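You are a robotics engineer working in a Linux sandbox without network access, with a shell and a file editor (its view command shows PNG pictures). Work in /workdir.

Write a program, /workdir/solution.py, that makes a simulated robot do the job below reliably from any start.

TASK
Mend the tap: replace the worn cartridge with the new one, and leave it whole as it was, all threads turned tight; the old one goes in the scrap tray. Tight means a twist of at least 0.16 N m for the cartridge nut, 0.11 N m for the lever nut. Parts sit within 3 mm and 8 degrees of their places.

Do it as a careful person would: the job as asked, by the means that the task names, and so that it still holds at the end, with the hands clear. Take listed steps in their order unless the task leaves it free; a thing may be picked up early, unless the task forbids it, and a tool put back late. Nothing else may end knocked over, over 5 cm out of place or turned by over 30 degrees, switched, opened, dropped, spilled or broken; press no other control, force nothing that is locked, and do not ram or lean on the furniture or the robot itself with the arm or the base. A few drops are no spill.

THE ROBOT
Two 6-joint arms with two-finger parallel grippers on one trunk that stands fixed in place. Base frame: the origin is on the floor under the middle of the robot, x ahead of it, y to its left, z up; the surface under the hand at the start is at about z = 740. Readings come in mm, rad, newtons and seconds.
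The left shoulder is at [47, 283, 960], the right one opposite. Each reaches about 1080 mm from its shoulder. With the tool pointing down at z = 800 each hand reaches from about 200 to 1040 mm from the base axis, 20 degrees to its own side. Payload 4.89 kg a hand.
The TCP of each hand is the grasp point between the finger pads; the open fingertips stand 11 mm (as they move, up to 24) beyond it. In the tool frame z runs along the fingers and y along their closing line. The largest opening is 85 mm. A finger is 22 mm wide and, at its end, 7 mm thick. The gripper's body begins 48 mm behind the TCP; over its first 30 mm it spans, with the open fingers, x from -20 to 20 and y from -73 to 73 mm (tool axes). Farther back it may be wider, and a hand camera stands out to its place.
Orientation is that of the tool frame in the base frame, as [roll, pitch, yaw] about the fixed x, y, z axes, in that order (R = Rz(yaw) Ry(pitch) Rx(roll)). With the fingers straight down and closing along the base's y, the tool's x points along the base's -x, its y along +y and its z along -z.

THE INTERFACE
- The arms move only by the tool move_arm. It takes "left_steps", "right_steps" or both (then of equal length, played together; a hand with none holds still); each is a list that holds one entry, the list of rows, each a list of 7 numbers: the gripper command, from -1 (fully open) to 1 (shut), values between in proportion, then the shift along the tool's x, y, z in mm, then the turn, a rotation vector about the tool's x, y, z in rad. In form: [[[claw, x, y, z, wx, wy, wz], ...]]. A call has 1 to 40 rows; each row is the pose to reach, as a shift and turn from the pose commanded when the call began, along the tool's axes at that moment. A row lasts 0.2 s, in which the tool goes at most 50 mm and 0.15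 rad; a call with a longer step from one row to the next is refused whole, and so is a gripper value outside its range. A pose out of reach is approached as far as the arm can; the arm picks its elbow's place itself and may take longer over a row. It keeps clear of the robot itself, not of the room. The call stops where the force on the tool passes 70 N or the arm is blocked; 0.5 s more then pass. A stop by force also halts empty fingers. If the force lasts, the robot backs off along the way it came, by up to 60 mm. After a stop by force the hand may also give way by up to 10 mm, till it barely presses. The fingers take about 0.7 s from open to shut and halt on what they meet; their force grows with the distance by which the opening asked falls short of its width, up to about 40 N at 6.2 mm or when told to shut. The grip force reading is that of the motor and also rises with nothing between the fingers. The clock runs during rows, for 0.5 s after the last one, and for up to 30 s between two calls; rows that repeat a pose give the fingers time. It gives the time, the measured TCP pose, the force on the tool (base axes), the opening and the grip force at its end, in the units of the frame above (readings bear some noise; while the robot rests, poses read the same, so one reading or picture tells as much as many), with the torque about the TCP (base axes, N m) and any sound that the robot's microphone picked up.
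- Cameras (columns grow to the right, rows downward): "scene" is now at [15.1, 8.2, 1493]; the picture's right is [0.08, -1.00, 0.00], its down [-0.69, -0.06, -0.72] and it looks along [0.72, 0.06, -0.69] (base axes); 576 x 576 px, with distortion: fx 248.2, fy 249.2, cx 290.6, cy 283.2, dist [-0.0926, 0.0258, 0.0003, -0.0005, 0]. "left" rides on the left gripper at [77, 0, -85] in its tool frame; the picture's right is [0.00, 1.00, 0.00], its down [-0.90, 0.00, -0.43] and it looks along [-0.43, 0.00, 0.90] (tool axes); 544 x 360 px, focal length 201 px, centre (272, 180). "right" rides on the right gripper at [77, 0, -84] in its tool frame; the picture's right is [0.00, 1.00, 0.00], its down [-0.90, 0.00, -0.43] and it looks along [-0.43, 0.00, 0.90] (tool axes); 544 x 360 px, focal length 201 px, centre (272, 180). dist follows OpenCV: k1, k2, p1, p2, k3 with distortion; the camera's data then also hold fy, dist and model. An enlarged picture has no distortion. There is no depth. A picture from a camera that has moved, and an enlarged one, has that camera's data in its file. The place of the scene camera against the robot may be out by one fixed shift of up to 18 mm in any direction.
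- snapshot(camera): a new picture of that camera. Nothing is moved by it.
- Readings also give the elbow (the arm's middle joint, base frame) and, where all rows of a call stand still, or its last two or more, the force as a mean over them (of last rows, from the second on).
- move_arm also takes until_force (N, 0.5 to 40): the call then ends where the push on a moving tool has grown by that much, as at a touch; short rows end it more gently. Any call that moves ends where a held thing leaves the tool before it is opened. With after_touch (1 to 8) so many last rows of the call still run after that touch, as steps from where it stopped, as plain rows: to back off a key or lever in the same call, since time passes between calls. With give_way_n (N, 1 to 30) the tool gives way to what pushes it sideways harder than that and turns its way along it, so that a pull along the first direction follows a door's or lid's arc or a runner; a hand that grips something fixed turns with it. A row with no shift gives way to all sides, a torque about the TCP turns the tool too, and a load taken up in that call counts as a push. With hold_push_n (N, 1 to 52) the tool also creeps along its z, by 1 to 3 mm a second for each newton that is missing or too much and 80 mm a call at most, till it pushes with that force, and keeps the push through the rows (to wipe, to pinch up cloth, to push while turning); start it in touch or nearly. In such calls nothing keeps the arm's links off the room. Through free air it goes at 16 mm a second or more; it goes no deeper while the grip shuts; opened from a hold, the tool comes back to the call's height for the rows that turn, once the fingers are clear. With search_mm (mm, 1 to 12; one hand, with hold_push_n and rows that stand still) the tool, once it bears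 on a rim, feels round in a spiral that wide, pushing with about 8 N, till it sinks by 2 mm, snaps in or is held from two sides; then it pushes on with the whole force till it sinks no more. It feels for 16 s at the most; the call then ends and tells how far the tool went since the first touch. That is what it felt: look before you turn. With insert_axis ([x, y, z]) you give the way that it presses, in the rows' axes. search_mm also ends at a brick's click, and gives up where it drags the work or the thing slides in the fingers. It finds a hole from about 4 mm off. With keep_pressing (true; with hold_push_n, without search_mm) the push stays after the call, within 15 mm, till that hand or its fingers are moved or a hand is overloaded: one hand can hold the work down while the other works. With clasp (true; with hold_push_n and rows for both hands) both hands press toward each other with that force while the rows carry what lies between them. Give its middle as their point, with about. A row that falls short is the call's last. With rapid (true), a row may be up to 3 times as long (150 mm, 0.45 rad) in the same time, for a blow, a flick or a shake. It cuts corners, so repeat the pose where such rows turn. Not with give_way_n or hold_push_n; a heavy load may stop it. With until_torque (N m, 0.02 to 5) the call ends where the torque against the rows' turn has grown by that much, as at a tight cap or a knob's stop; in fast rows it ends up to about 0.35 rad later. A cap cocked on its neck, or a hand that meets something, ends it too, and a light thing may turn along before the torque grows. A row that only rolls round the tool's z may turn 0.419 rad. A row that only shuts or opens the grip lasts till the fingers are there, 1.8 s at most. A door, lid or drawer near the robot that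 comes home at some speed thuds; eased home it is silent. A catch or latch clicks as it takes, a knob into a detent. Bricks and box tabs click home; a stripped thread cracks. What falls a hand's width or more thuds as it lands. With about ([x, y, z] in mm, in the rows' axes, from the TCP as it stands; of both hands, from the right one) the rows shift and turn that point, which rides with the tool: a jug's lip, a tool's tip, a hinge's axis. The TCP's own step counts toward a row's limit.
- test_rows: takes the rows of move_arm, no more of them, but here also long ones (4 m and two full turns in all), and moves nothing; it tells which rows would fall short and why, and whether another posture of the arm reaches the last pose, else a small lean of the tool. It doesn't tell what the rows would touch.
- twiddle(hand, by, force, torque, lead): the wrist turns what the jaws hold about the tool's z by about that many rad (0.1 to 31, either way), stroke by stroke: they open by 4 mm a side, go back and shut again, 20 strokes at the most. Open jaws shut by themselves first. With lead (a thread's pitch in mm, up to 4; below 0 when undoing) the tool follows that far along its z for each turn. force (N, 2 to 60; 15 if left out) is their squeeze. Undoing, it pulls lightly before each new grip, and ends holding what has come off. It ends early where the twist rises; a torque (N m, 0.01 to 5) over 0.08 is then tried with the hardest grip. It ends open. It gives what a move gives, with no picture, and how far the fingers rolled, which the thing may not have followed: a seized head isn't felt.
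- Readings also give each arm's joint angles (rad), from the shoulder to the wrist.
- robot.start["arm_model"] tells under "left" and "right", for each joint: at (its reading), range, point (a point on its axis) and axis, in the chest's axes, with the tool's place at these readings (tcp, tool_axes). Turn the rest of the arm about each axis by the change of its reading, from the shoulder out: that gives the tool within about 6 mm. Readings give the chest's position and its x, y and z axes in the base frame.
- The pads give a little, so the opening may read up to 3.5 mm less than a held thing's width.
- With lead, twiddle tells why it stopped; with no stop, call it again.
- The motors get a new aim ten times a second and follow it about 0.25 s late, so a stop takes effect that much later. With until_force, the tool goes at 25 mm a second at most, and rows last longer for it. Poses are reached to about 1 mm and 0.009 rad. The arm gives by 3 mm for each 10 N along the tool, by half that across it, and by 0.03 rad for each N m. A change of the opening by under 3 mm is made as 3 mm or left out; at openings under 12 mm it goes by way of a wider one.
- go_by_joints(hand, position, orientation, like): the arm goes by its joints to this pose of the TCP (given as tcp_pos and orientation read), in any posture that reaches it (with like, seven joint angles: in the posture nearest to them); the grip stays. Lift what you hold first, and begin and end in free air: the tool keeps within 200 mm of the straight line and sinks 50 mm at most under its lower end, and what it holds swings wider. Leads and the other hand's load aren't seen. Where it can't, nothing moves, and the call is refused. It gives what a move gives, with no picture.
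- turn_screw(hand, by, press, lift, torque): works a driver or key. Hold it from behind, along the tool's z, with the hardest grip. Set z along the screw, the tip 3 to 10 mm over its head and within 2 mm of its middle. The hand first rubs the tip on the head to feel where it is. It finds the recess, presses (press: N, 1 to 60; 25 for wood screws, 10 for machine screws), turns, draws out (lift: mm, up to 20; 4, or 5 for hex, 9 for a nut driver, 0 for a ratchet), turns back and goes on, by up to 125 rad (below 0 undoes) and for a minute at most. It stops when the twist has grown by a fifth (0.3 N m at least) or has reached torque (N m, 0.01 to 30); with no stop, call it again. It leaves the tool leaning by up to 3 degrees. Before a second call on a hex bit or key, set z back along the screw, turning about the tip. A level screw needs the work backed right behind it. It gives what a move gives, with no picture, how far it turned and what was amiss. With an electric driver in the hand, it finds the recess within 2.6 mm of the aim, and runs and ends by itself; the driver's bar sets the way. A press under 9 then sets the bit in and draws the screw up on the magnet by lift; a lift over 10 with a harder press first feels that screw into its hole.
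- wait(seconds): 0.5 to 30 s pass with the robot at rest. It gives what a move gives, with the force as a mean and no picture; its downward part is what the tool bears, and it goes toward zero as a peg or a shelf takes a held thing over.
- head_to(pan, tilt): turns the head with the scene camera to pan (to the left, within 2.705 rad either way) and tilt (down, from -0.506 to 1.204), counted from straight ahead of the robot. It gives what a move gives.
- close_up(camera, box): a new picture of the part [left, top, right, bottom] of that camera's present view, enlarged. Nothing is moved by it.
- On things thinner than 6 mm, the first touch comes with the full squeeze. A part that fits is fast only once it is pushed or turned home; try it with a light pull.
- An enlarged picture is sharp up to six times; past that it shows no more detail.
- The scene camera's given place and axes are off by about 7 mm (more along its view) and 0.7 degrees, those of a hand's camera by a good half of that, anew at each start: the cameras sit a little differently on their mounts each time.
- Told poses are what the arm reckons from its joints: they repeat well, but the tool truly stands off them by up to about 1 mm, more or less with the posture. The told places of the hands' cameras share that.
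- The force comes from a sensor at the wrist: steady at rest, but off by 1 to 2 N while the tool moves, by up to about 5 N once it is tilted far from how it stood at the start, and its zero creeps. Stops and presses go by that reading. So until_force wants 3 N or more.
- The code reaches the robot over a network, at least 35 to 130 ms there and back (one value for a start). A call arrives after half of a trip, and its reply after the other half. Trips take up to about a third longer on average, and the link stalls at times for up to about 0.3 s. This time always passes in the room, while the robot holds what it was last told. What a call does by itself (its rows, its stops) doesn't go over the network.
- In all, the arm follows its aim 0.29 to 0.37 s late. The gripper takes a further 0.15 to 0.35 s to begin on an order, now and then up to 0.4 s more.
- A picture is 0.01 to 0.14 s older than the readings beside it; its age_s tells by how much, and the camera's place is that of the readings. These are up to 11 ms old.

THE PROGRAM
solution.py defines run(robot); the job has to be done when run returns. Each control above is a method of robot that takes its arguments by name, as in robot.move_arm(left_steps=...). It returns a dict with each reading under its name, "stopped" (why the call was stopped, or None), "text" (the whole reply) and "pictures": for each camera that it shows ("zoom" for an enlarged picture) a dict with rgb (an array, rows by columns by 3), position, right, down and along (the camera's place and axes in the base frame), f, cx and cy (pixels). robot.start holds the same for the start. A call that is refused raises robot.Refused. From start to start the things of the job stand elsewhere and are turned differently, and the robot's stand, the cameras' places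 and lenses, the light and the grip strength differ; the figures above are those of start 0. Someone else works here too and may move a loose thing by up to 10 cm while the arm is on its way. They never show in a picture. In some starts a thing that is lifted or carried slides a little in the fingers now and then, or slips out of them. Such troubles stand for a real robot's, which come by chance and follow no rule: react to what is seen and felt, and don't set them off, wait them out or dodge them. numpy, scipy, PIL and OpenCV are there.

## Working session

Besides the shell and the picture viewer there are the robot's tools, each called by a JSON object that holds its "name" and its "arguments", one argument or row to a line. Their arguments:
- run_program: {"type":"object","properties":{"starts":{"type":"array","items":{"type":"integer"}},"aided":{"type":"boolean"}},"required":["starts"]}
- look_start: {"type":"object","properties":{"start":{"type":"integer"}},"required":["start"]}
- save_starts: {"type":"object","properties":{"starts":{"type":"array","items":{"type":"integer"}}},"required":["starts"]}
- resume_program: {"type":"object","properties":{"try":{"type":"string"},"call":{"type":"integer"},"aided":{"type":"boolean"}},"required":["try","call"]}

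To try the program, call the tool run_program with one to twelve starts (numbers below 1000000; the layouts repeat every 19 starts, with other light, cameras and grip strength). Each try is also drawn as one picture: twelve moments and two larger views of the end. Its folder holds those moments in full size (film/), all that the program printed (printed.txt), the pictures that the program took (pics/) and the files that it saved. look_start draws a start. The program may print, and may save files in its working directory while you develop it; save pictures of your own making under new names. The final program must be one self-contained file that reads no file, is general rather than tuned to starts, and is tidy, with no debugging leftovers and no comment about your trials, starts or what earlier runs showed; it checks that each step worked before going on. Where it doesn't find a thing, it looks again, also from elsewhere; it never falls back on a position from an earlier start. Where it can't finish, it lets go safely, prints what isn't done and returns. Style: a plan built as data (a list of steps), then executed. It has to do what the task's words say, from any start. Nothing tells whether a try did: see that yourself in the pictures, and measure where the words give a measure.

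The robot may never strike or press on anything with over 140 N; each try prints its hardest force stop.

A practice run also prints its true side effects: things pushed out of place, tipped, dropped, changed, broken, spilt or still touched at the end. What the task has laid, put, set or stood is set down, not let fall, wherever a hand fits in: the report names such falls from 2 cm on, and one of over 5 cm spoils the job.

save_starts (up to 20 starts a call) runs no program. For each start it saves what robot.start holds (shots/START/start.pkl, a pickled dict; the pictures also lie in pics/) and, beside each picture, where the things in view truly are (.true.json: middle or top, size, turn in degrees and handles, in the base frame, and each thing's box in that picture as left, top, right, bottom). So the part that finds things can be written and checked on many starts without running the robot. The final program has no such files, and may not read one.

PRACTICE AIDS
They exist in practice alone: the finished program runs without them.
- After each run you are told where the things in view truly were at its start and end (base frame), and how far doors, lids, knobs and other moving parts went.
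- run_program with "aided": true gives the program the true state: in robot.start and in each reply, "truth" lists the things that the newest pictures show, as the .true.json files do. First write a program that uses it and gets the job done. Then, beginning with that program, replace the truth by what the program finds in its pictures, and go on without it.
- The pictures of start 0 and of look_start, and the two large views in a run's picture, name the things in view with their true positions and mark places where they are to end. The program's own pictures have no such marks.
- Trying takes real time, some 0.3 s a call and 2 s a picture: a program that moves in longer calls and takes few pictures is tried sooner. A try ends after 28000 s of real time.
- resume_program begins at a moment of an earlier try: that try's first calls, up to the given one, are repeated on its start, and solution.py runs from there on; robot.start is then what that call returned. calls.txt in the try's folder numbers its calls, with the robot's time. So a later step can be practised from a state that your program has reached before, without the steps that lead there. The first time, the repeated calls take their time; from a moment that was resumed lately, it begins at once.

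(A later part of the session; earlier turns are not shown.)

```bash
cd /workdir; cat src/4_hand.py src/5_bench.py
```

```text
# ---------------------------------------------------------------- the hand

FULL_OPENING = 85.0
WRIST_SWING = 2.75      # how far the last joint is turned either way


def fingertip(width):
    """How far the fingertips stand beyond the TCP at an opening."""
    return np.interp(width, [0, 8, 16, 24, 40, 48, 60, 85], [23.8, 24.2, 24.1, 23.9, 22.5, 21.2, 18.8, 10.7])


class Hand:
    """One arm with its gripper and camera, driven by poses in the base frame."""

    def __init__(self, robot, side):
        self.robot, self.side = robot, side
        self.read(robot.start)
        self.aim = self.pose                    # what the arm was last told; rows count from it
        self.opening = FULL_OPENING
        model = robot.start["arm_model"][side]
        joints, axes = np.array(model["point"]), np.array(model["axis"])
        self.base = joints[0] + robot.start["chest position"]
        self.wrist_sense = np.sign(axes[6, 2])
        self.offset = (joints[5] - joints[0]) @ axes[1]
        self.arm_length = sum(np.linalg.norm(np.cross(joints[b] - joints[a], axes[1])) for a, b in ((1, 3), (3, 4)))
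        self.wrist_length = abs((joints[6] - joints[5]) @ axes[5])
        self.tool_length = abs(joints[5, 2] - model["tcp"][2])
        self.gain, self.bias, self.error = np.ones(3), np.zeros(3), np.zeros(6)
        self.lens = View(robot.start["pictures"][side], self.gain, self.bias, upright([0, 0, 0]), self.error)
        self.mount = self.pose.inverse() @ self.lens.told

    def read(self, reply):
        def value(name):
            return reply[f"{self.side}_{name}"]

        self.pose = Pose(np.array(value("tcp_pos"), float), Rotation.from_euler("xyz", value("orientation")).as_matrix())
        self.force = np.array(value("force"), float)
        self.twist = value("torque")[2]
        self.width = value("grip_width")
        self.wrist = value("joint angles")[6]
        self.text = reply["text"]

    # -- the arm's shape

    def bearing(self, pos):
        """The direction in which the arm stretches to a place."""
        way = pos[:2] - self.base[:2]
        return np.arctan2(way[1], way[0]) - np.arcsin(self.offset / max(np.linalg.norm(way), 200))

    def angles(self, tool):
        """The yaw, as the wrist can take it, and the pitch of a pose."""
        bearing = self.bearing(tool.pos)
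        yaw = bearing + wrap(tool.yaw - bearing)
        return yaw, np.arctan2(tool.rot[:, 2] @ heading(yaw), -tool.rot[2, 2])

    def wrist_joints(self, tool):
        """The middles of the wrist's joints, from the tool to the forearm."""
        outer = tool([0, 0, -self.tool_length])
        side = heading(self.bearing(outer) + np.pi / 2)
        link = np.cross(tool.rot[:, 2], side)
        inner = outer - self.wrist_length * link / np.linalg.norm(link)
        return np.array([outer, inner, inner - self.offset * side])

    def spare_reach(self, tool):
        """By how much the arm could stretch further at a pose."""
        return self.arm_length - np.linalg.norm(self.wrist_joints(tool)[2] - self.base)

    def can_take(self, tool, spare=8):
        outer, inner, _ = self.wrist_joints(tool)
        swing = np.arccos(np.clip((inner - outer) @ tool.rot[:, 0] / self.wrist_length, -1, 1))
        return swing < WRIST_SWING + 0.05 and self.spare_reach(tool) > spare

    def drawn_in(self, tool):
        """A pose, brought nearer to the shoulder if the arm is too short for it."""
        return Pose(tool.pos - 1.5 * max(5 - self.spare_reach(tool), 0) * heading(self.bearing(tool.pos)), tool.rot)

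    def balls(self, tool, opening):
        """Rows of x, y, z and radius: balls that enclose the hand and wrist."""
        y, z = opening / 2, fingertip(opening)
        balls = [(x, s * (y + 4), z - 5, 5) for x in (-6, 6) for s in (-1, 1)]
        balls += [(0, s * b, c, r) for s in (-1, 1) for b, c, r in ((y + 8, z - 26, 14), (y + 14, -30, 20), (52, -62, 23))]
        balls = np.array(balls + [(0, 0, -95, 44), (0, 0, -160, 44), (48, 0, -100, 25), (80, 0, -96, 27)], float)
        return np.r_[np.c_[tool(balls[:, :3]), balls[:, 3]], np.c_[self.wrist_joints(tool), [55, 55, 55]]]

    def line(self, start, end, step=30.0):
        """The poses on a straight way, at most a row apart."""
        a, b = (np.r_[tool.pos, self.angles(tool)] for tool in (start, end))

        skew = turn_vector(stance(a[:3], *a[3:]).rot.T @ start.rot)

        def poses(count):
            shares = np.linspace(0, 1, int(np.ceil(max(count, 1))) + 1)
            return [self.drawn_in(stance(point[:3], *point[3:]) @ Pose(np.zeros(3), turn((1 - share) * skew)))
                    for share, point in zip(shares, a + np.outer(shares, b - a))]

        path = poses(max(np.linalg.norm((b - a)[:3]) / step, np.abs(np.r_[(b - a)[3:], skew]).sum() / 0.125))
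        longest = np.linalg.norm(np.diff([tool.pos for tool in path], axis=0), axis=1).max()
        return (path if longest < 40 else poses(len(path) * longest / 35))[1:]

    # -- moving

    def play(self, rows, **options):
        """Run rows (shift and turn from the aim); tells whether the call was stopped."""
        steps = [[[1 - 2 * self.opening / FULL_OPENING, *map(float, row)] for row in rows]]
        reply = self.robot.move_arm(**{f"{self.side}_steps": steps}, **options)
        self.read(reply)
        self.aim = self.pose if reply["stopped"] else self.aim @ Pose(np.array(rows[-1][:3]), turn(rows[-1][3:]))
        return bool(reply["stopped"])

    def move(self, tool, step=30.0):
        """Go straight to a pose through free air."""
        path = self.line(self.aim, tool, step)
        for first in range(0, len(path), 22):
            moves = [self.aim.inverse() @ pose for pose in path[first:first + 22]]
            stopped = self.play([np.r_[move.pos, turn_vector(move.rot)] for move in moves + moves[-1:]])
            if np.linalg.norm(self.aim.pos - self.pose.pos) > 6:
                self.open_to(self.opening)
            if stopped or np.linalg.norm(self.aim.pos - self.pose.pos) > 6:
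                self.shift(30, 10)
                self.aim = self.pose
                raise Trouble("the hand was stopped on its way" if stopped else "the arm fell short")
        lag = self.aim.inverse() @ self.pose
        self.aim = self.aim @ Pose(0.5 * lag.pos, turn(0.5 * turn_vector(lag.rot)))

    def shift(self, rise, step=2.0, **options):
        """Go straight up or down from the aim, also in touch; tells whether the hand was stopped."""
        count = int(np.clip(np.ceil(abs(rise) / step), 1, 39))
        rows = [np.r_[UP @ self.aim.rot * rise * (k + 1) / count, 0, 0, 0] for k in range(count)]
        return self.play(rows + rows[-1:], **options)

    def feel(self, z, force=4.0, step=2.0):
        """Go down to a height, unless the hand touches something first; tells whether it did."""
        while self.aim.pos[2] - z > 0.05:
            if self.shift(-min(self.aim.pos[2] - z, 38 * step), step, until_force=force):
                return True
        return False

    def spin(self, angle, lead=0.0, step=0.38, **options):
        """Roll the wrist, anticlockwise from above, following a thread; tells whether it was stopped."""
        count = max(int(np.ceil(abs(angle) / step)), 1)
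        row = np.array([0, 0, -lead / (2 * np.pi), 0, 0, -1]) * angle / count
        for first in range(0, count, 39):
            rows = [row * (k + 1) for k in range(min(39, count - first))]
            if self.play(rows + rows[-1:], **options):
                return True
        return False

    def room_to_spin(self, sense):
        return WRIST_SWING - sense * self.wrist_sense * self.wrist

    def open_to(self, opening):
        self.opening = min(opening, FULL_OPENING)
        self.play([np.zeros(6)] * 2)

    def look(self, point=None, half=None):
        """A picture; given a point, an enlarged one that shows some mm round it."""
        if point is None:
            picture = self.robot.snapshot(camera=self.side)["pictures"][self.side]
        else:
            self.lens.told = self.pose @ self.mount
            self.lens.correct(self.error)
            size = np.array(self.lens.rgb.shape[1::-1])
            box = size / 2 * np.clip(2 * half * self.lens.scale(point) / size[1], 1 / 6, 0.9)
            middle = np.clip(self.lens.project(point), box, size - box)
            corners = [int(round(x)) for x in np.r_[middle - box, middle + box]]
            picture = self.robot.close_up(camera=self.side, box=corners)["pictures"]["zoom"]
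        return View(picture, self.gain, self.bias, self.mount, self.error)

    def match_camera(self, views, poses):
        """Make the camera's told places agree with the tool's, from views at several yaws and their poses.

        They differ by one shift in the base frame and one in the tool's; returns the first."""
        gaps = np.concatenate([view.tool.pos - pose.pos for view, pose in zip(views, poses)])
        shifts = np.linalg.lstsq(np.vstack([np.c_[np.eye(3), pose.rot[:, :2]] for pose in poses]), gaps, rcond=None)[0]
        self.bias = self.bias + shifts[:3]
        self.mount = upright([*shifts[3:], 0]) @ self.mount
        return shifts[:3]


# ---------------------------------------------------------------- the bench

class Bench:
    """What is known of the table and the things on it."""
    CELL, TALL = 10.0, 290.0        # whatever is large and unknown counts as this tall

    def __init__(self):
        self.level = 740.0
        self.tap = self.tray = None
        self.fitted = [WORN, CARTRIDGE_NUT, DOME, LEVER, LEVER_NUT]
        self.loose = {}
        self.grid = level_grid([700, 0, self.level], 1000, self.CELL)
        self.bare = np.zeros(self.grid.shape[:2], bool)
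        self.room = np.full(self.bare.shape, 1000.0)        # each cell's distance from the tall things
        self.inland = np.zeros(self.bare.shape)             # and from the table's edge

    def seat(self, part):
        return self.tap.raised(part.seat)

    @property
    def top(self):
        """The height of the tap, as far as it is built up."""
        return self.level + max([BODY_HEIGHT] + [part.seat + part.height for part in self.fitted])

    def floor(self, place):
        """The point on the board, in the tray or on the table, under a place."""
        for pose, size, height in ((self.tap, BOARD_SIZE, BOARD_HEIGHT), (self.tray, TRAY_SIZE, TRAY_FLOOR)):
            if pose is not None and within(place, pose, size):
                return np.r_[place[:2], self.level + height]
        return np.r_[place[:2], self.level]

    def under(self, part, pose):
        return self.floor(pose(part.height / 2 * UP))

    def leave(self, part, pose):
        """Note that a part has come to rest under a pose."""
        self.loose[part] = part.resting(self.under(part, pose), pose.yaw, pose.quarters)

    def in_tray(self, part):
        return part in self.loose and within(self.under(part, self.loose[part]), self.tray, np.array(TRAY_SIZE) - 20)

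    def note(self, view):
        """Take in where a view shows bare table; large things other than tap and tray count as tall."""
        self.grid[..., 2] = self.level
        table = cv2.morphologyEx((view.plan("table", self.grid) > 0.5).astype(np.uint8), cv2.MORPH_OPEN, disc(1))
        labels = cv2.connectedComponents(table)[1]
        self.bare |= labels == 1 + np.bincount(labels.ravel(), minlength=2)[1:].argmax()
        hull = cv2.convexHull(cv2.findNonZero(self.bare.astype(np.uint8)))
        self.inland = self.distances(cv2.fillConvexPoly(np.zeros(self.bare.shape, np.uint8), hull, 1))
        unknown = ~self.bare & (self.inland > 0)
        for pose, size in ((self.tap, BOARD_SIZE), (self.tray, TRAY_SIZE)):
            if pose is not None:
                unknown &= ~within(self.grid, pose, np.array(size) + 40)
        tall = cv2.morphologyEx(unknown.astype(np.uint8), cv2.MORPH_OPEN, disc(4))
        self.room = self.distances(1 - tall)

    def distances(self, mask):
        return cv2.distanceTransform(mask.astype(np.uint8), cv2.DIST_L2, 5) * self.CELL

    def cells(self, points):
        steps = np.round((points[..., :2] - self.grid[0, 0, :2]) / self.CELL)
        return tuple(np.clip(steps, 0, len(self.grid) - 1).astype(int).T[::-1])

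    def columns(self, but=None):
        """Rows of x, y, top and radius: upright cylinders that enclose the known things."""
        shapes = [(pose(points) + radius * UP * (pose.quarters == 1), radius) for part, pose in self.loose.items()
                  if part is not but for points, radius in part.columns]
        if self.tap is not None:
            board = level_grid(BOARD_HEIGHT * UP, 80, 10).reshape(-1, 3)
            shapes += [(self.tap(board[np.abs(board[:, 0]) < BOARD_SIZE[0] / 2]), 12), (self.tap([BODY_HEIGHT * UP]), 26),
                       (self.tap(segment([0, 0, SPOUT_HEIGHT], [-SPOUT_LENGTH, 0, SPOUT_HEIGHT])), 17)]
            shapes += [(self.seat(part)(points), radius) for part in self.fitted for points, radius in part.columns]
        if self.tray is not None:
            corners = np.c_[np.sign(STEM) * TRAY_SIZE / 2, np.full(4, TRAY_HEIGHT)]
            shapes += [(self.tray(segment(a, b, 14)), 6) for a, b in zip(corners, np.roll(corners, 1, 0))]
        return np.concatenate([np.zeros((0, 4))] + [np.c_[points, np.full(len(points), r)] for points, r in shapes])

    def clearance(self, balls, columns):
        """The least gap between some balls (rows of x, y, z and radius) and the things on the table."""
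        beside = np.linalg.norm(balls[:, None, :2] - columns[:, :2], axis=2) - columns[:, 3]
        known = np.hypot(np.maximum(beside, 0), np.maximum(balls[:, None, 2] - columns[:, 2], 0)).min(1, initial=1000)
        unknown = np.hypot(self.room[self.cells(balls)], np.maximum(balls[:, 2] - self.level - self.TALL, 0))
        return (np.minimum(known, unknown) - balls[:, 3]).min()

    def in_sight(self, point, eye, columns):
        return self.clearance(np.c_[segment(point, eye, 120), np.zeros(120)], columns) > 0

    def free_places(self, part):
        """Places on the bare table with room round them, the handiest first."""
        free = (self.distances(self.bare) > 60) & (self.room > 130)
        places = self.grid[free]
        columns = self.columns(but=part)
        own = np.concatenate([points for points, _ in part.columns])[:, :2] @ self.tap.rot[:2, :2].T
        gaps = np.min([np.linalg.norm(places[:, None, :2] + point - columns[:, :2], axis=2) - columns[:, 3]
                       for point in own], axis=(0, 2))
        ways = places - self.tap.pos
        cost = (np.linalg.norm(ways, axis=1) + np.maximum(ways[:, 0], 0) + 5 * np.maximum(95 - gaps, 0)
                + 2 * np.maximum(150 - self.inland[free], 0))
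        return places[np.argsort(cost)]
```

```bash
cd /workdir; cat src/6_job.py; cat dev/tail.py dev/exp_slip.py dev/build.sh
```

```text
# ---------------------------------------------------------------- the job

PITCHES = (0, 0.15, -0.15, 0.3, -0.3, 0.45, -0.45)
LOOKOUTS = ((520, 120), (560, -80), (620, 330), (400, 120))     # x and y, to the hand's own side
LEANS = (0.65 - QUARTER, 0.65)      # the pitches between which a fallen part is given a quarter turn
NUDGES = [(0, 0)] + [(r, a) for r in (0.9, 1.8) for a in np.radians([0, 180, 90, 270, 45, 225, 135, 315])]


class Job:
    def __init__(self, robot):
        self.hand, self.spare = Hand(robot, "left"), Hand(robot, "right")
        self.bench = Bench()
        self.part = None        # what the hand holds
        self.held = None        # its pose in the tool's frame
        self.width = None       # how wide it is between the pads
        self.gripped = None     # how the camera saw it there when it was taken

    # -- getting about

    def clearance(self, tool, columns, opening=None):
        """The least gap between the hand at a pose, with what it holds, and the things round it."""
        balls = self.hand.balls(tool, self.hand.width if opening is None else opening)
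        over_table = min(z - radius for _, _, z, radius in balls if radius > 22) - self.bench.level
        if self.part is not None:
            pose = tool @ self.held
            for points, radius in self.part.columns:
                middles = pose(points) + radius * UP * (1 - pose.quarters % 2)
                balls = np.r_[balls, np.c_[middles, np.full(len(middles), 1.3 * radius)]]
        return min(self.bench.clearance(balls, columns), over_table)

    def travel(self, end):
        """Go to a pose, rising only as far as the things on the way demand."""
        hand, start, columns = self.hand, self.hand.aim, self.bench.columns()
        margin = min(20, self.clearance(start, columns) - 1, self.clearance(end, columns) - 1)
        for height in np.arange(min(start.pos[2], end.pos[2]), self.bench.level + 520, 15):
            over = [tool.raised(max(height - tool.pos[2], 0)) for tool in (start, end)]
            if all(self.clearance(tool, columns) >= margin for tool in hand.line(*over, 15)):
                break
        else:
            over = [start, end]
        for tool in (*over, end):
            if np.abs(tool.pos - hand.aim.pos).max() > 2 or tool is end:
                hand.move(tool)

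    def best(self, tools, yaw, opening, but=None, headroom=0):
        """Of some poses the best: within reach, clear of things, upright, and near a yaw."""
        hand, columns = self.hand, self.bench.columns(but)

        def merit(tool):
            gap = self.clearance(tool, columns, opening)
            ease = min(gap, 14) + min(hand.spare_reach(tool), 40) / 5 - 2 * abs(wrap(tool.yaw - yaw))
            return gap > 2, -round(abs(hand.angles(tool)[1]) / 0.15), ease

        tools = [tool for tool in tools if hand.can_take(tool.raised(headroom))]
        if not tools:
            raise Trouble("a place is out of the arm's reach")
        return max(tools, key=merit)

    def look_over(self, place, yaw=0.0, part=None):
        """Bring the camera to where it has a good view of a place, or of a part there."""
        hand, columns = self.hand, self.bench.columns(but=part)
        tools = [stance(place, a, pitch) @ upright([0, 0, -225]) for a in ROUND[::2] for pitch in PITCHES]
        tools = [tool for tool in tools if hand.can_take(tool)]
        clear = [tool for tool in tools if self.bench.in_sight(place + 10 * UP, tool(hand.mount.pos), columns)]
        self.travel(self.best(clear or tools, yaw, hand.width))

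    def look_out(self, x, y):
        """Go high over the table and take a wide view of it."""
        outward = np.sign(self.hand.base[1])
        self.travel(stance([x, outward * y, self.bench.level + 510], 0, 0.2))
        return self.hand.look()

    # -- finding things

    def find_tap(self):
        hand, bench = self.hand, self.bench
        self.spare.move(stance([380, 560 * np.sign(self.spare.base[1]), bench.level + 410]))
        for x, y in LOOKOUTS:
            view = self.look_out(x, y)
            hand.gain = hand.gain * TABLE_RGB / np.median(view.rgb[40:200, 120:420], axis=(0, 1))
            view = hand.look()
            grid = level_grid([700, 0, bench.level + BOARD_HEIGHT], 700, 4)
            trays = find_oblongs(view, "red", grid, TRAY_SIZE)
            bench.tray = trays[0].raised(-BOARD_HEIGHT) if trays else bench.tray
            for board in find_oblongs(view, "wood", grid, BOARD_SIZE):
                hand.move(stance(board.pos + [-60, 0, 324]))
                dots = find_dots(hand.look(board.pos + LEVER.seat * UP, 90), bench.level + LEVER.seat)
                if dots:
                    bench.tap = dots[2].raised(-LEVER.seat)
                    bench.note(view)
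                    return
        raise Trouble("the tap was not found")

    def measure_tap(self):
        """Calibrate the camera on the tap, and find the tap's axis, height and the way its lever points."""
        hand, bench = self.hand, self.bench
        views, poses, wide = [], [], []
        for height, swing in ((340, 0.3), (300, 1.9), (225, 2.4), (225, 0.8), (225, -0.8), (225, -2.4), (300, -1.3)):
            hand.move(stance(bench.tap.pos + height * UP, hand.bearing(bench.tap.pos) + swing))
            views.append(hand.look(bench.seat(LEVER)([-10, 0, 25]), 55))
            poses.append(hand.pose)
            wide += [hand.look()] if height >= 300 else []
        bias = hand.match_camera(views, poses)
        for view in views + wide:
            view.told.pos -= bias
        lever = calibrate(views, bench.top)[1]
        hand.open_to(0)
        hand.move(stance(np.r_[lever.pos[:2], bench.top + fingertip(0) + 25], hand.bearing(lever.pos)))
        if not hand.feel(bench.top + fingertip(0) - 20):
            raise Trouble("the top of the tap was not felt")
        top = hand.pose.pos[2] - fingertip(0)
        hand.shift(20, 10)
        hand.open_to(FULL_OPENING)
        hand.error, lever = calibrate(views, top)
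        bench.tap = lever.raised(-LEVER.seat)
        bench.level = bench.tap.pos[2]
        for view in wide:
            view.correct(hand.error)
            bench.note(view)

    def find_tray(self):
        hand, bench = self.hand, self.bench

        def see(centre, half):
            grid = level_grid(np.r_[centre[:2], bench.level + TRAY_HEIGHT - 6], half, 4)
            trays = find_oblongs(hand.look(), "red", grid, TRAY_SIZE)
            return upright(np.r_[trays[0].pos[:2], bench.level], trays[0].yaw) if trays else None

        for lookout in (None, *LOOKOUTS):
            tray = bench.tray
            if lookout:
                self.look_out(*lookout)
                tray = see(np.array([700, 0]), 700)
            if tray is not None:
                self.look_over(tray.pos + (60 * UP if self.part else 0), hand.bearing(tray.pos))
                tray = see(tray.pos, 240)
            if tray is not None:
                bench.tray = tray
                return
        raise Trouble("the scrap tray was not found")

    def at_hand(self, place):
        """Whether a place is over the table and within the arm's reach."""
        tool = stance(np.r_[place[:2], self.bench.level + 140], self.hand.bearing(place), max(PITCHES))
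        return self.bench.inland[self.bench.cells(place)] > 0 and self.hand.can_take(tool)

    def in_sight(self, part, pose, view):
        """Whether a part at a pose would be at hand, and not in or behind something else."""
        middle = pose(part.height / 2 * UP)
        return self.at_hand(middle) and self.bench.in_sight(middle + 5 * UP, view.camera.pos, self.bench.columns(but=part))

    def sightings(self, part, centre, half):
        """Scores and rough poses of what may be a part, in a picture of some mm round a place."""
        view = self.hand.look(centre, half)
        return [(score, pose) for quarters in range(len(part.looks))
                for score, pose in spot(part, view, centre, 130, quarters) if self.in_sight(part, pose, view)]

    def likeliest(self, part, seen, apart):
        """The best four of some sightings that lie apart."""
        poses = []
        for _, pose in sorted(seen, key=lambda item: 0.1 * bool(item[1].quarters) - item[0]):
            if all(np.linalg.norm((pose(part.middle) - other(part.middle))[:2]) > apart for other in poses):
                poses.append(pose)
        return poses[:4]

    def guesses(self, part):
        """Places where a part may be: where it was last, wherever it seems to be from high up, and round the tap."""
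        bench = self.bench
        if part in bench.loose:
            yield bench.under(part, bench.loose[part])
        tiles = level_grid([700, 0, bench.level], 960, 240).reshape(-1, 3)
        tiles = [tile for tile in tiles if any(map(self.at_hand, tile + ring(100, 0)))]
        for lookout in LOOKOUTS:
            self.look_out(*lookout)
            seen = [item for tile in tiles for item in self.sightings(part, tile, 170)]
            yield from [bench.under(part, pose) for pose in self.likeliest(part, seen, 70)]
        yield from map(bench.floor, bench.tap(ring(70, 0, 4) @ turn(0.8 * UP)))

    def find(self, part):
        hand, bench = self.hand, self.bench
        last_yaw = bench.loose[part].yaw if part in bench.loose else 0.0
        for place in self.guesses(part):
            self.look_over(place, part=part)
            for guess in self.likeliest(part, self.sightings(part, place, 150), 8):
                view, floor = hand.look(guess(part.middle), part.span), bench.under(part, guess)
                standing = (spot(part, view, floor, 18) or [(0, upright(floor, guess.yaw))])[0][1]
                pose, share = recognise(part, view, standing)
                if share > 0.42 and self.in_sight(part, pose, view):
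                    bench.loose[part] = pose if part.period or pose.quarters else upright(pose.pos, last_yaw)
                    return
        raise Trouble(f"the {part.name} was not found")

    # -- taking and leaving parts

    def pitches(self, part):
        """The pitches at which a part may be gripped.  Leaning, the hand reaches further towards the tray."""
        if part is not WORN:
            return [0] if part in self.bench.fitted else PITCHES
        hand, place = self.hand, self.bench.tray.pos + 110 * UP
        return [pitch for pitch in PITCHES if hand.can_take(stance(place, hand.bearing(place), pitch), 25)] or [max(PITCHES)]

    def grasps(self, part, pose):
        """The poses in which the tool can grip a part."""
        if pose.quarters:
            return self.fallen_grasps(part, pose)
        yaws = pose.yaw + np.arange(0, 2 * np.pi - 0.1, min(part.period, np.pi)) if part.period else ROUND
        pad, pitches = upright([0, 0, 8 - fingertip(part.width)]), self.pitches(part)
        return [stance(pose.pos + (part.tips + 8 + 11 * abs(pitch)) * UP, yaw, pitch) @ pad
                for yaw in yaws for pitch in pitches]

    def holds(self):
        return -3 < self.hand.width - self.width < 2

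    def reach_round(self, part, tool):
        """Lower the open fingers round a part."""
        hand = self.hand
        if hand.feel(tool.pos[2], 6, 4) and hand.pose.pos[2] > tool.pos[2] + 4:
            hand.shift(part.height, 10)
            raise Trouble(f"the fingers did not get round the {part.name}")

    def grip(self, part, width=None):
        self.width = width or part.width
        self.hand.open_to(0)
        if not self.holds():
            self.hand.open_to(self.width + 20)
            self.hand.shift(part.height + 10, 10)
            raise Trouble(f"the grip on the {part.name} failed")

    def take(self, part, held):
        """Note that the hand holds a part."""
        self.part, self.held = part, held
        self.bench.loose.pop(part, None)
        if part in self.bench.fitted:
            self.bench.fitted.remove(part)

    def see_held(self, held):
        """Where the held part is seen in the tool's frame, how well it is seen, and how far it seems from a pose."""
        part, tool = self.part, self.hand.pose
        view = self.hand.look((tool @ held)(part.middle), part.span)
        seen, share = fit_held(part, view, held)
        return seen, share, apparent_shift(part, view, tool @ held, tool @ seen)

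    def close_in(self, part):
        """Bring the hand over a loose part and have a close look; returns the grasp."""
        hand, bench = self.hand, self.bench
        for _ in range(3):
            known = bench.loose[part]
            opening = part.across(known) + 20
            tool = self.best(self.grasps(part, known), 0.0, opening, part, 110)
            over = tool.raised(bench.under(part, known)[2] + part.tallness(known) + 48 - tool.pos[2])
            if self.clearance(over, bench.columns(), opening) < 0:
                raise Trouble(f"there is no room for the hand at the {part.name}")
            if self.clearance(over, bench.columns()) < 8:
                hand.open_to(opening)
            self.travel(over)
            view = hand.look(known(part.middle), part.span)
            pose, share = recognise(part, view, upright(bench.under(part, known), known.yaw))
            if share < (0.35 if pose.quarters else 0.45):
                break
            bench.loose[part] = pose
            if pose.quarters == known.quarters:
                hand.open_to(opening)
                return min(self.grasps(part, pose), key=lambda other: np.abs(other.rot - tool.rot).sum())
        raise Trouble(f"the {part.name} is no longer where it was seen")

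    def pick_up(self, part):
        hand, bench = self.hand, self.bench
        for _ in range(4):
            hand.open_to(FULL_OPENING)
            self.find(part)
            tool = self.close_in(part)
            hand.move(tool.raised(hand.aim.pos[2] - tool.pos[2]), 10)
            self.reach_round(part, tool)
            self.grip(part, part.across(bench.loose[part]))
            if not bench.loose[part].quarters:
                break
            self.stand_up(part, tool)
        else:
            raise Trouble(f"the {part.name} does not stay upright")
        held = hand.pose.inverse() @ bench.loose[part]
        held.pos[1] = 0
        self.take(part, held)
        self.gripped = self.see_held(held)
        self.lift(20)

    def lift(self, rise, step=8.0):
        if self.hand.shift(rise, step) or not self.holds():
            raise Trouble(f"the {self.part.name} slipped out of the fingers")

    def placings(self, place, yaws=ROUND, quarters=(0, 1, -1, 2)):
        """The poses of the tool in which the held part rests at a place."""
        tools = [self.part.resting(place, yaw, tipped) @ self.held.inverse() for yaw in yaws for tipped in quarters]
        return [tool for tool in tools if LEANS[0] - 0.1 < self.hand.angles(tool)[1] < LEANS[1] + 0.1]

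    def over_tap(self):
        return np.linalg.norm(((self.hand.pose @ self.held).pos - self.bench.tap.pos)[:2]) < 10

    def let_go(self):
< truncated lines 299-437 >
...(self, part):
        bench = self.bench
        self.grip_on_tap(part, self.best(self.grasps(part, bench.seat(part)), bench.tap.yaw, part.width + 14))
        self.lift(20, 2)

    def take_off(self, part):
        """End with a part of the tap in the hand, wherever it is now."""
        if part in self.bench.fitted:
            self.unscrew(part) if part.lead else self.pull_off(part)
            self.lift(self.bench.top + 15 - (self.hand.pose @ self.held).pos[2], 5)
        elif self.part is not part:
            self.pick_up(part)

    def remove(self, part):
        self.take_off(part)
        self.lay_aside()

    def scrap(self, part):
        hand, bench = self.hand, self.bench
        if part in bench.loose and part not in bench.fitted:
            self.find(part)
        if not bench.in_tray(part):
            self.take_off(part)
            self.find_tray()
            floor = bench.tray.pos + TRAY_FLOOR * UP
            self.set_down(self.best(self.placings(floor), hand.bearing(floor), part.width + 18, headroom=60))
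            self.let_go()
        self.find_tray()
        if not bench.in_tray(part):
            raise Trouble(f"the {part.name} is not in the tray")

    # -- putting it together

    def bring(self, part):
        """Carry a part, held squarely, to just above the tap; returns the tool's pose at its seat."""
        hand, bench = self.hand, self.bench
        seat = bench.seat(part)
        for _ in range(6):
            if self.part is not part:
                self.pick_up(part)
            if self.held.rot[2, 2] < -np.cos(0.05):
                if part.lead:
                    yaws = [self.wound(part, -1).yaw - (hand.pose.yaw - (hand.pose @ self.held).yaw)]
                else:
                    yaws = seat.yaw + np.arange(0, 2 * np.pi - 0.1, part.period or np.pi / 2)
                tool = self.best(self.placings(seat.pos, yaws, [0]), (seat @ self.held.inverse()).yaw, part.width)
                self.travel(tool.raised(bench.top + 12 - seat.pos[2]))
                _, share, shift = self.see_held(self.gripped[0])
                if shift < (1.2 if part is NEW else 0.7) and share > 0.7 * self.gripped[1]:
                    return tool
            self.lay_aside()
        raise Trouble(f"the {part.name} keeps sliding in the fingers")

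    def lower(self, part, tool):
        """Lower the held part on to the tap, feeling for the way in."""
        hand = self.hand
        rise = hand.pose.pos[2] - tool.pos[2]
        for k, (radius, angle) in enumerate(NUDGES):
            swivel = 0.05 * (0, 1, -1)[k % 3] if part is LEVER else 0
            hand.move(stance(tool.pos + radius * heading(angle) + rise * UP, tool.yaw + swivel))
            hand.feel(tool.pos[2] - 6)
            rise = hand.pose.pos[2] - tool.pos[2]
            if not self.holds():
                raise Trouble(f"the {part.name} slipped out of the fingers")
            if rise < part.entry + 2.2:
                return
            hand.shift(3)
            rise += 3
        self.lift(self.bench.top + 15 - (hand.pose @ self.held).pos[2], 5)
        self.lay_aside()
        raise Trouble(f"the {part.name} does not go on")

    def press(self, z, force):
        """Push down with a force, towards a height; returns how far above that the hand stopped."""
        hand = self.hand
        load = hand.force[2]
        hand.feel(z - 12, min(force, 20), 1.5)
        while hand.force[2] - load < force and hand.aim.pos[2] > z - 30:
            hand.shift(-3)
        rest = hand.pose.pos[2] - z
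        hand.shift(0.9 * (hand.pose.pos[2] - hand.aim.pos[2]))
        return rest

    def screw_on(self, part):
        hand = self.hand
        hand.shift(-1)
        for _ in range(14):
            if hand.spin(-hand.room_to_spin(-1), part.lead, 0.145, until_torque=0.35 * part.twist) and self.tighten(part):
                return
            self.grip_again(part, -1)
        raise Trouble(f"the {part.name} does not get tight")

    def tighten(self, part):
        """Turn a nut on in small steps, for as long as it resists; tells whether it got tight."""
        hand = self.hand
        hand.open_to(part.width + 12)
        if hand.room_to_spin(-1) < 1.5:
            hand.spin(1.5)
        zero, most = hand.twist, 0.0
        self.grip(part)
        for step in range(60):
            hand.spin(-0.022)
            most = max(most, hand.twist - zero)
            if most > part.twist or (step > 12 and most < 0.3 * part.twist):
                break
        return most > part.twist

    def check_seat(self, part, force=5):
        """Press on a fitted part's top with the fingertips, and make sure that it is at its height."""
        hand, seat = self.hand, self.bench.seat(part)
        z = seat.pos[2] + part.height + fingertip(part.crown)
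        hand.open_to(part.crown)
        rest = self.press(z, force)
        hand.shift(self.bench.top + 15 + fingertip(0) - hand.aim.pos[2], 10)
        if abs(rest) > 2:
            raise Trouble(f"the {part.name} is not home")

    def fit(self, part):
        if part in self.bench.fitted:       # an attempt has failed and left it there
            self.remove(part)
        tool = self.bring(part)
        self.lower(part, tool)
        if part.lead:
            self.screw_on(part)
        elif part is not DOME:              # the smooth dome would slide between the pads: it is pressed from above
            self.press(tool.pos[2], part.push)
        self.let_go()
        self.check_seat(part, part.push if part is DOME else 5)

    def check_lever(self):
        hand, seat = self.hand, self.bench.seat(LEVER)
        for swing in (0.3, 1.9, -1.3):
            self.travel(stance(seat.pos + 110 * UP, hand.bearing(seat.pos) + swing))
            dots = find_dots(hand.look(seat(DOTS.mean(0)), 40), seat.pos[2])
            if dots and abs(wrap(dots[2].yaw - seat.yaw)) < np.radians(7):
                return
        raise Trouble("the lever does not point the way it did")

    def withdraw(self):
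        if self.part is not None:
            self.lay_aside()
        self.hand.open_to(FULL_OPENING)
        self.look_out(*LOOKOUTS[0])

    def take_stock(self):
        """After trouble: find out whether the hand still holds its part, and leave that on the tap if it is still there."""
        hand, bench, part = self.hand, self.bench, self.part
        if part is None:
            return
        hand.open_to(hand.opening)
        pose = hand.pose @ self.held
        if not self.holds():
            self.let_go()
            bench.leave(part, pose)
        elif self.over_tap() and pose.pos[2] < bench.top:
            hand.feel(hand.pose.pos[2] - pose.pos[2] + bench.seat(part).pos[2])
            self.let_go()


PLAN = [
    ("find the tap", Job.find_tap),
    ("measure the tap", Job.measure_tap),
    ("find the new cartridge", Job.find, NEW),
    ("find the scrap tray", Job.find_tray),
    ("unscrew the lever nut", Job.remove, LEVER_NUT),
    ("lift off the lever", Job.remove, LEVER),
    ("pull off the dome cover", Job.remove, DOME),
    ("unscrew the cartridge nut", Job.remove, CARTRIDGE_NUT),
    ("put the worn cartridge in the scrap tray", Job.scrap, WORN),
    ("push in the new cartridge", Job.fit, NEW),
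    ("screw the cartridge nut tight", Job.fit, CARTRIDGE_NUT),
    ("press on the dome cover", Job.fit, DOME),
    ("put on the lever", Job.fit, LEVER),
    ("screw the lever nut tight", Job.fit, LEVER_NUT),
    ("check the lever", Job.check_lever),
]


def carry_out(job, words, action, *arguments):
    """Do a step, trying again after trouble; tells whether it worked."""
    for _ in range(6):
        try:
            action(job, *arguments)
            return True
        except (Trouble, job.hand.robot.Refused) as trouble:
            print(f"{words}: {trouble}")
            job.take_stock()
    return False


def run(robot):
    job = Job(robot)
    done = 0
    while done < len(PLAN) and carry_out(job, *PLAN[done]):
        done += 1
    carry_out(job, "take the hand away", Job.withdraw)
    print("Not done: " + "; ".join(step[0] for step in PLAN[done:]) if PLAN[done:] else "The tap is mended.")


# ======== dev recorder ========
import pickle, time, functools, traceback
np.set_printoptions(precision=2, suppress=True, linewidth=200)
_LOG = open('log.txt', 'w'); _S = dict(t=0, n=0, truth={}, depth=0, job=None, pic=0)
NAMES = {'lever': 'mixer lever', 'cartridge nut': 'cartridge nut'}
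def log(*a):
    print(f"[{_S['n']:4d} {_S['t']:6.1f}]" + ' ' * _S['depth'], *a, file=_LOG, flush=True)
def fmt(x):
    if isinstance(x, Part): return x.name
    if isinstance(x, Pose): return f"P({x.pos} y{np.degrees(x.yaw):.1f} t{np.degrees(np.arccos(min(1,abs(x.rot[2,2])))):.1f})"
    if isinstance(x, View): return f"V{getattr(x,'num','')}"
    if isinstance(x, (list, tuple)): return '[' + ','.join(fmt(y) for y in x[:4]) + ']'
    if isinstance(x, (float, np.floating)): return f"{x:.2f}"
    if isinstance(x, (Job, Hand, Bench)): return ''
    return str(x)[:60]
def tr(part):
    for k, t in _S['truth'].items():
        if k == NAMES.get(part.name, part.name):
            return f"TRUE@{t['t']:.0f} c{t.get('centre')} z{t.get('foot_top_z')} y{t.get('yaw')} tilt{t.get('tilt')}"
    return ''
class Rec:
    def __init__(s, robot): s._r = robot; s.start = robot.start; s.Refused = robot.Refused
    def __getattr__(s, name):
        f = getattr(s._r, name)
        def call(**k):
            r = f(**k); _S['n'] += 1; _S['t'] = r.get('t', _S['t'])
            for t in (r.get('truth') or []) if name in ('snapshot', 'close_up') else []:
                old = _S['truth'].get(t['name']); job = _S['job']; _S['truth'][t['name']] = dict(t, t=_S['t'])
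                if 'centre' not in t: continue
                if job and job.part and NAMES.get(job.part.name, job.part.name) == t['name']:
                    e = job.hand.pose @ job.held; log('HELD', t['name'], 'true-believed', np.array(t['centre']) - e(job.part.middle * [1.18, 1, 1]), 'tilt', t['tilt'], 'dyaw', round(np.degrees(wrap(np.radians(t['yaw'] + 90) - e.yaw, job.part.period or 1e-9)), 1))
                elif job:
                    part = next((p for p in job.bench.loose if NAMES.get(p.name, p.name) == t['name']), None)
                    if part is not None:
                        d = np.array(t['centre']) - job.bench.loose[part](part.middle * [1.18, 1, 1])
                        if np.linalg.norm(d) > 6 and (old is None or old['centre'] != t['centre']): log('MOVED', t['name'], d, 'tilt', t['tilt'], 'yaw', t['yaw'], 'tcp', job.hand.pose.pos)
            _S['last'] = r
            if name == 'move_arm':
                side = 'left' if 'left_steps' in k else 'right'; rows = k[side + '_steps'][0]
                extra = [x[:150] for x in r['text'].split('\n') if 'heard' in x]
                log('.', len(rows), np.array(rows[-1]), {a: round(b, 2) for a, b in k.items() if 'steps' not in a} or '', '->', r[side + '_tcp_pos'], 'F', r[side + '_force'], 'T', r[side + '_torque'][2], 'w', r[side + '_grip_width'], 'q', r[side + '_joint angles'][6], str(r['stopped'] or '')[:150], extra or '')
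            return r
        return call
def traced(f, name, quiet=False):
    @functools.wraps(f)
    def g(*a, **k):
        if not quiet: log('>', name, *[fmt(x) for x in a])
        _S['depth'] += 1
        try: r = f(*a, **k)
        except Trouble as e:
            log('! TROUBLE', name, e); raise
        finally: _S['depth'] -= 1
        part = next((x for x in a if isinstance(x, Part)), None)
        if r is not None: log('<', name, *([fmt(x) for x in a[:3]] if quiet else []), '=', fmt(r), tr(part) if part else '')
        return r
    return g
_look = Hand.look
def look(self, point=None, half=None):
    v = _look(self, point, half); pics = _S['last']['pictures']; p = pics.get('zoom') or pics[self.side]
    v.num = _S['n']; job = _S['job']
    pickle.dump(dict(p, gain=self.gain, bias=self.bias, error=self.error, mount=(self.mount.pos, self.mount.rot), truth=_S['last'].get('truth'), point=point,
                     level=job.bench.level, bench=dict(tap=job.bench.tap and vars(job.bench.tap), tray=job.bench.tray and vars(job.bench.tray), bare=np.packbits(job.bench.bare), fitted=[p.name for p in job.bench.fitted], loose={p.name: vars(q) for p, q in job.bench.loose.items()}), part=job.part and job.part.name, held=job.part and (job.held.pos, job.held.rot)), open(f'v{v.num:04d}.pkl', 'wb'))
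    return v
Hand.look = look
for _n in [n for n, f in vars(Job).items() if callable(f) and not n.startswith('_') and n not in ('clearance', 'holds', 'grasps', 'placings', 'guesses', 'wound', 'best', 'over_tap', 'roomy', 'tipping', 'pitches', 'sightings', 'open_places', 'fallen_grasps', 'in_sight', 'likeliest', 'at_hand')]:
    setattr(Job, _n, traced(getattr(Job, _n), _n))
for _n in ('recognise', 'fit_held', 'calibrate'):
    globals()[_n] = traced(globals()[_n], _n, True)
PLAN = [(w, getattr(Job, f.__name__), *a) for w, f, *a in PLAN]
_feel = Hand.feel
def feel(self, z, force=4.0, step=2.0):
    if step == 5 and _S['job'].part: _S['job'].see_held(_S['job'].held)
    return _feel(self, z, force, step)
Hand.feel = feel
_init = Job.__init__
def init(self, robot): _init(self, robot); _S['job'] = self
Job.__init__ = init
_run = run
def run(robot):
    try: _run(Rec(robot))
    except Exception:
        log(traceback.format_exc()); print(traceback.format_exc()[-600:])
    print('t', _S['t'], 'calls', _S['n'])

# ======== injected slips ========
_move = Hand.move; _X = dict(done=set(), rng=None, P=0.4)
def move(self, tool, step=30.0):
    job = _S['job']
    if _X['rng'] is None: _X['rng'] = np.random.default_rng(int(self.robot.start['left_tcp_pos'][0] * 10) + int(self.robot.start['left_tcp_pos'][1] * 1000))
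    rng = _X['rng']; part = job.part
    if part is not None and self is job.hand and np.linalg.norm((tool.pos - self.aim.pos)[:2]) > 80:
        key = (part.name, WORN in job.bench.loose and job.bench.in_tray(WORN))
        if key not in _X['done']:
            _X['done'].add(key)
            if rng.random() < _X['P'] * (1.6 if part.height > 50 else 1):
                path = self.line(self.aim, tool, step)[:30]; k = int(rng.integers(0, len(path)))
                ms = [self.aim.inverse() @ p for p in path[:k + 3]]
                rows = [[1 if i < k else 1 - 2 * (job.width + 12) / 85, *np.r_[m.pos, turn_vector(m.rot)].tolist()] for i, m in enumerate(ms + ms[-1:] * 2)]
                self.read(self.robot.move_arm(left_steps=[rows])); self.aim = self.pose; self.open_to(0)
                log('INJECT', part.name, self.pose.pos)
                raise Trouble('(injected)')
    return _move(self, tool, step)
Hand.move = move
#!/bin/sh
cd /workdir; cat src/[1-9]*.py > /tmp/clean.py
if [ "$1" = final ]; then cp /tmp/clean.py solution.py; else cat /tmp/clean.py dev/tail.py > solution.py; fi
python3 -m pyflakes /tmp/clean.py 2>/dev/null; python3 -c "import solution" && wc -l /tmp/clean.py; rm -rf __pycache__
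```

```bash
cd /workdir; sed -n 296,440p src/6_job.py
```

```text
        return np.linalg.norm(((self.hand.pose @ self.held).pos - self.bench.tap.pos)[:2]) < 10

    def let_go(self):
        """Open the fingers, take them up off the part, and note where it stays."""
        bench, part, pose = self.bench, self.part, self.hand.pose @ self.held
        if self.over_tap():
            bench.fitted.append(part)
        else:
            bench.leave(part, pose)
        self.part = None
        self.hand.open_to(self.width + 18)
        self.hand.shift(part.height - part.tips + 15, 10)

    def set_down(self, tool):
        """Stand the held part where it is with the tool at a pose."""
        hand, part = self.hand, self.part
        self.travel(tool.raised(40))
        touched = hand.feel(tool.pos[2] + 10, 5, 5) or hand.feel(tool.pos[2] - 12)
        if not self.holds():
            raise Trouble(f"the {part.name} slipped out of the fingers")
        if touched and hand.pose.pos[2] > tool.pos[2] + 4:
            hand.feel(tool.pos[2], 15)
        if not touched or hand.pose.pos[2] > tool.pos[2] + 22:
            hand.shift(30, 10)
            raise Trouble(f"the {part.name} did not come to stand where it should")

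    def open_places(self):
        """Free places for the held part within easy reach, the handiest first."""
        hand, columns = self.hand, self.bench.columns()
        for place in self.bench.free_places(self.part):
            if (110 < hand.spare_reach(stance(place + 225 * UP, hand.bearing(place))) < 420
                    and self.clearance(stance(place + 20 * UP), columns, FULL_OPENING) > 25):
                yield place

    def roomy(self, tool, columns):
        return self.hand.can_take(tool.raised(40), 40) and self.clearance(tool, columns, self.width + 18) > 20

    def lay_aside(self):
        part, columns = self.part, self.bench.columns()
        for place in self.open_places():
            tools = self.placings(place, [self.bench.tap.yaw] if part is LEVER else ROUND)
            tools = [tool for tool in tools if self.roomy(tool, columns)]
            if tools:
                self.set_down(self.best(tools, self.hand.pose.yaw, self.width + 18))
                return self.let_go()
        raise Trouble(f"there is no room for the {part.name}")

    # -- parts that have fallen over

    def fallen_grasps(self, part, pose):
        """The poses in which the tool can grip a fallen part across its body."""
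        waist = pose(min(part.height / 2, 18) * UP)
        height = waist[2] - self.bench.under(part, pose)[2]
        return [stance(waist, yaw, pitch) @ upright([0, 0, min(6, height - 2 - 11 * abs(pitch)) - fingertip(2 * part.radius)])
                for yaw in (ROUND if pose.quarters == 2 else (pose.yaw, pose.yaw + np.pi)) for pitch in PITCHES]

    def tipping(self, part, place, yaw, quarters):
        """The quarter turns that tip a part upright: its pose, and the tool's before and after each.

        The fingertips sit in the corner between the side that it rests on and the one that it comes to rest on."""
        sense, steps = np.sign(quarters), []
        lean = LEANS[0] if sense > 0 else LEANS[1]
        for tipped in range(quarters, 0, -sense):
            back = part.radius if tipped == 2 else part.height / 2
            tips = place + sense * (1.5 + 11 * np.cos(lean) - back) * heading(yaw) + (1.5 + 11 * abs(np.sin(lean))) * UP
            tool = stance(tips, yaw, lean) @ upright([0, 0, -fingertip(2 * part.radius)])
            pose = part.resting(place, yaw, tipped)
            steps.append((pose, tool, part.resting(place, yaw, tipped - sense) @ pose.inverse() @ tool))
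        return steps

    def room_to_tip(self, quarters):
        """Where to set the held part down so that it can be tipped upright, and the quarter turns for that."""
        part, columns = self.part, self.bench.columns()
        for place in self.open_places():
            for yaw in self.hand.bearing(place) + np.array([0, 0.4, -0.4, 2.55, -2.55, 0.8, -0.8]):
                steps = self.tipping(part, place, yaw, quarters)
                landing = steps[0][0] @ self.held.inverse()
                if all(self.roomy(tool, columns) for tool in (landing, *steps[0][1:], *steps[-1][1:])):
                    return landing, steps
        raise Trouble(f"there is no room to turn the {part.name} over")

    def stand_up(self, part, tool):
        """Carry a fallen part, gripped with the tool at a pose, into the open and tip it upright.

        Between two quarter turns the loosened fingers keep it from rolling away."""
        hand, pose, width = self.hand, self.bench.loose[part], self.width
        quarters = 2 if pose.quarters == 2 else round(np.cos(tool.yaw - pose.yaw))
        self.take(part, hand.pose.inverse() @ part.resting(self.bench.under(part, pose), tool.yaw, quarters))
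        self.lift(20)
        landing, steps = self.room_to_tip(quarters)
        self.set_down(landing)
        for pose, before, after in steps:
            hand.open_to(width + 8)
            hand.shift(3)
            hand.move(before.raised(4))
            self.reach_round(part, before)
            self.grip(part, width)
            self.take(part, hand.pose.inverse() @ pose)
            self.lift(40)
            self.set_down(after)
        self.let_go()

    # -- taking the tap apart

    def grip_on_tap(self, part, tool):
        hand, bench = self.hand, self.bench
        self.travel(stance(np.r_[tool.pos[:2], bench.top + 40], *hand.angles(tool)))
        hand.open_to(part.width + 14)
        hand.move(tool.raised(part.height - part.tips + 8), 10)
        try:
            self.reach_round(part, tool)
            self.grip(part)
        except Trouble:
            if part in bench.loose:     # it fell over the tap, but not back on to it
                bench.fitted.remove(part)
            raise
        self.take(part, hand.pose.inverse() @ bench.seat(part))

    def wound(self, part, sense):
        """The grasp of a nut on the tap that leaves the wrist a full stroke in one sense."""
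        tool = self.grasps(part, self.bench.seat(part))[0]
        return stance(tool.pos, self.hand.bearing(tool.pos) - sense * WRIST_SWING)

    def grip_again(self, part, sense):
        self.hand.open_to(part.width + 12)
        self.hand.spin(-sense * self.hand.room_to_spin(-sense))
        self.grip(part)

    def unscrew(self, part):
        hand = self.hand
        self.grip_on_tap(part, self.wound(part, 1))
        for _ in range(12):
            hand.spin(hand.room_to_spin(1), part.lead)
            load = hand.force[2]
            hand.shift(2.5)
            if load - hand.force[2] < 2.5:
                return
            hand.shift(-2.5)
            self.grip_again(part, 1)
        raise Trouble(f"the {part.name} does not come off its thread")

    def pull_off(self, part):
        bench = self.bench
        self.grip_on_tap(part, self.best(self.grasps(part, bench.seat(part)), bench.tap.yaw, part.width + 14))
        self.lift(20, 2)
```

```bash
cd /workdir; ls; ls dev; cat dev/sum.py dev/l.sh dev/v_lib.py; ls -d */026* */*/026* 2>/dev/null | head
```

```text
dev
log.txt
pics
runs
shots
solution.py
src
src_021
src_024
start0
base.py
build.sh
c1.py
c2.py
c3.py
e1.py
e2.py
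ed.py
exp_drop.py
exp_flip.py
exp_slip.py
exp_thread.py
hand0.py
l.sh
last.sh
layouts.json
mont.py
pm.py
solution_017.py
sum.py
t_hand.py
t_lib.py
tail.py
v_lib.py
x.sh
import sys,glob,re
run=sys.argv[1]; pat=sys.argv[2] if len(sys.argv)>2 else r'MOVED|TROUBLE|Traceback|Error|leaves|left the|thud|crack'; N=int(sys.argv[3]) if len(sys.argv)>3 else 8
for d in sorted(glob.glob(f'/workdir/runs/{run}_start*'),key=lambda s:int(s.split('start')[1])):
    out=[];last=None
    for l in open(d+'/log.txt'):
        if re.search(pat,l):
            l=re.sub(r' +',' ',l.strip()); l=re.sub(r'\. \d+ \[.*?\] .*?->','->',l); l=re.sub(r'TRUE@\d+','T',l)
            key=l.split(']')[0]+('T' if 'TROUBLE' in l else l)
            if key!=last: out.append(l[:int(sys.argv[4]) if len(sys.argv)>4 else 170])
            last=key
    if out: print('==',d.split('/')[-1],len(out)); print('\n'.join(out[:N]))
#!/bin/sh
# l.sh run from to [width]: compact log
awk -v a=$2 -v b=$3 '{n=substr($0,2,4)+0} n>=a && n<=b' /workdir/runs/$1/log.txt | grep -v '< spot\|> look_over\|> look_out\|< look_out\|> take_off\|TROUBLE \(pick_up\|take_off\|remove\|fit\|bring\|stand_up\|set_down\|lay_aside\|find\|scrap\|look_over\) ' | sed -E 's/ +/ /g; s/the commanded pose is now the measured one//; s/^\[ ?([0-9]+) [0-9.]+\]/\1/; s/\. ([0-9]+) \[[^]]*\]/.\1/; s/TRUE@[0-9]+//; s/ T -?[0-9.]+ / /; s/stopped in row [0-9]+ .left hand.://' | cut -c1-${4:-170}
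import pickle,glob,json,sys,re
np.set_printoptions(precision=2,suppress=True,linewidth=180)
PARTS={p.name:p for p in (LEVER_NUT,LEVER,DOME,CARTRIDGE_NUT,WORN,NEW)}
def V(run,n):
    d=run if '/' in run else glob.glob(f'/workdir/runs/{run}')[0]
    p=pickle.load(open(f'{d}/v{n:04d}.pkl','rb')); v=View(p,p['gain'],p.get('bias',np.zeros(3)),Pose(*p['mount']),p['error']); v.p=p; v.name=f'{run}:{n}'; return v
def image(v,part=None,pose=None,z=1,crop=True):
    im=np.clip(v.p['rgb']*v.p['gain'],0,255).astype(np.uint8)[:,:,::-1].copy()
    im=cv2.resize(im,None,fx=z,fy=z,interpolation=cv2.INTER_CUBIC)
    if part is not None:
        pts,_=outline(part,v,pose)
        for u in (v.project(pose(pts))+0.5)*z-0.5: cv2.circle(im,tuple(np.round(u*16).astype(int)),12,(255,0,255),-1,cv2.LINE_AA,4)
    if crop: w=im.shape[1]; h=im.shape[0]; im=im[:,(w-h)//2-int(20*z):(w+h)//2+int(20*z)].copy()
    cv2.putText(im,v.name,(4,12),0,0.4,(0,255,255),1); return im
def montage(ims,cols,out='pics/m1.png'):
    ims=list(ims); h=max(i.shape[0] for i in ims); w=max(i.shape[1] for i in ims)
    ims=[cv2.copyMakeBorder(i,0,h-i.shape[0],0,w-i.shape[1],0) for i in ims]
    while len(ims)%cols: ims.append(ims[0]*0)
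    cv2.imwrite('/workdir/'+out,np.vstack([np.hstack(ims[i:i+cols]) for i in range(0,len(ims),cols)]))
def samples(runs=('023_start42','023_start46','022_start38','022_start46')):
    S=[]
    for d in runs:
        for l in open(f'/workdir/runs/{d}/log.txt'):
            if 'SAMPLE' in l:
                n,r=l.split('SAMPLE ')[1].split(' | '); r=r.split(); S.append((d,PARTS[n],int(r[0]),int(r[1]),round(int(r[2])/90)))
    return S
def truth(v,part):
    return next((t for t in v.p['truth'] if t['name']=={'lever':'mixer lever'}.get(part.name,part.name)),None)
def centre(d,part,a,b):
    for n in (b,a):
        t=truth(V(d,n),part)
        if t: return np.array(t['centre'],float)
    return np.array(V(d,b).p['point'])
runs/026_start104
runs/026_start105
runs/026_start106
runs/026_start107
runs/026_start108
runs/026_start109
```

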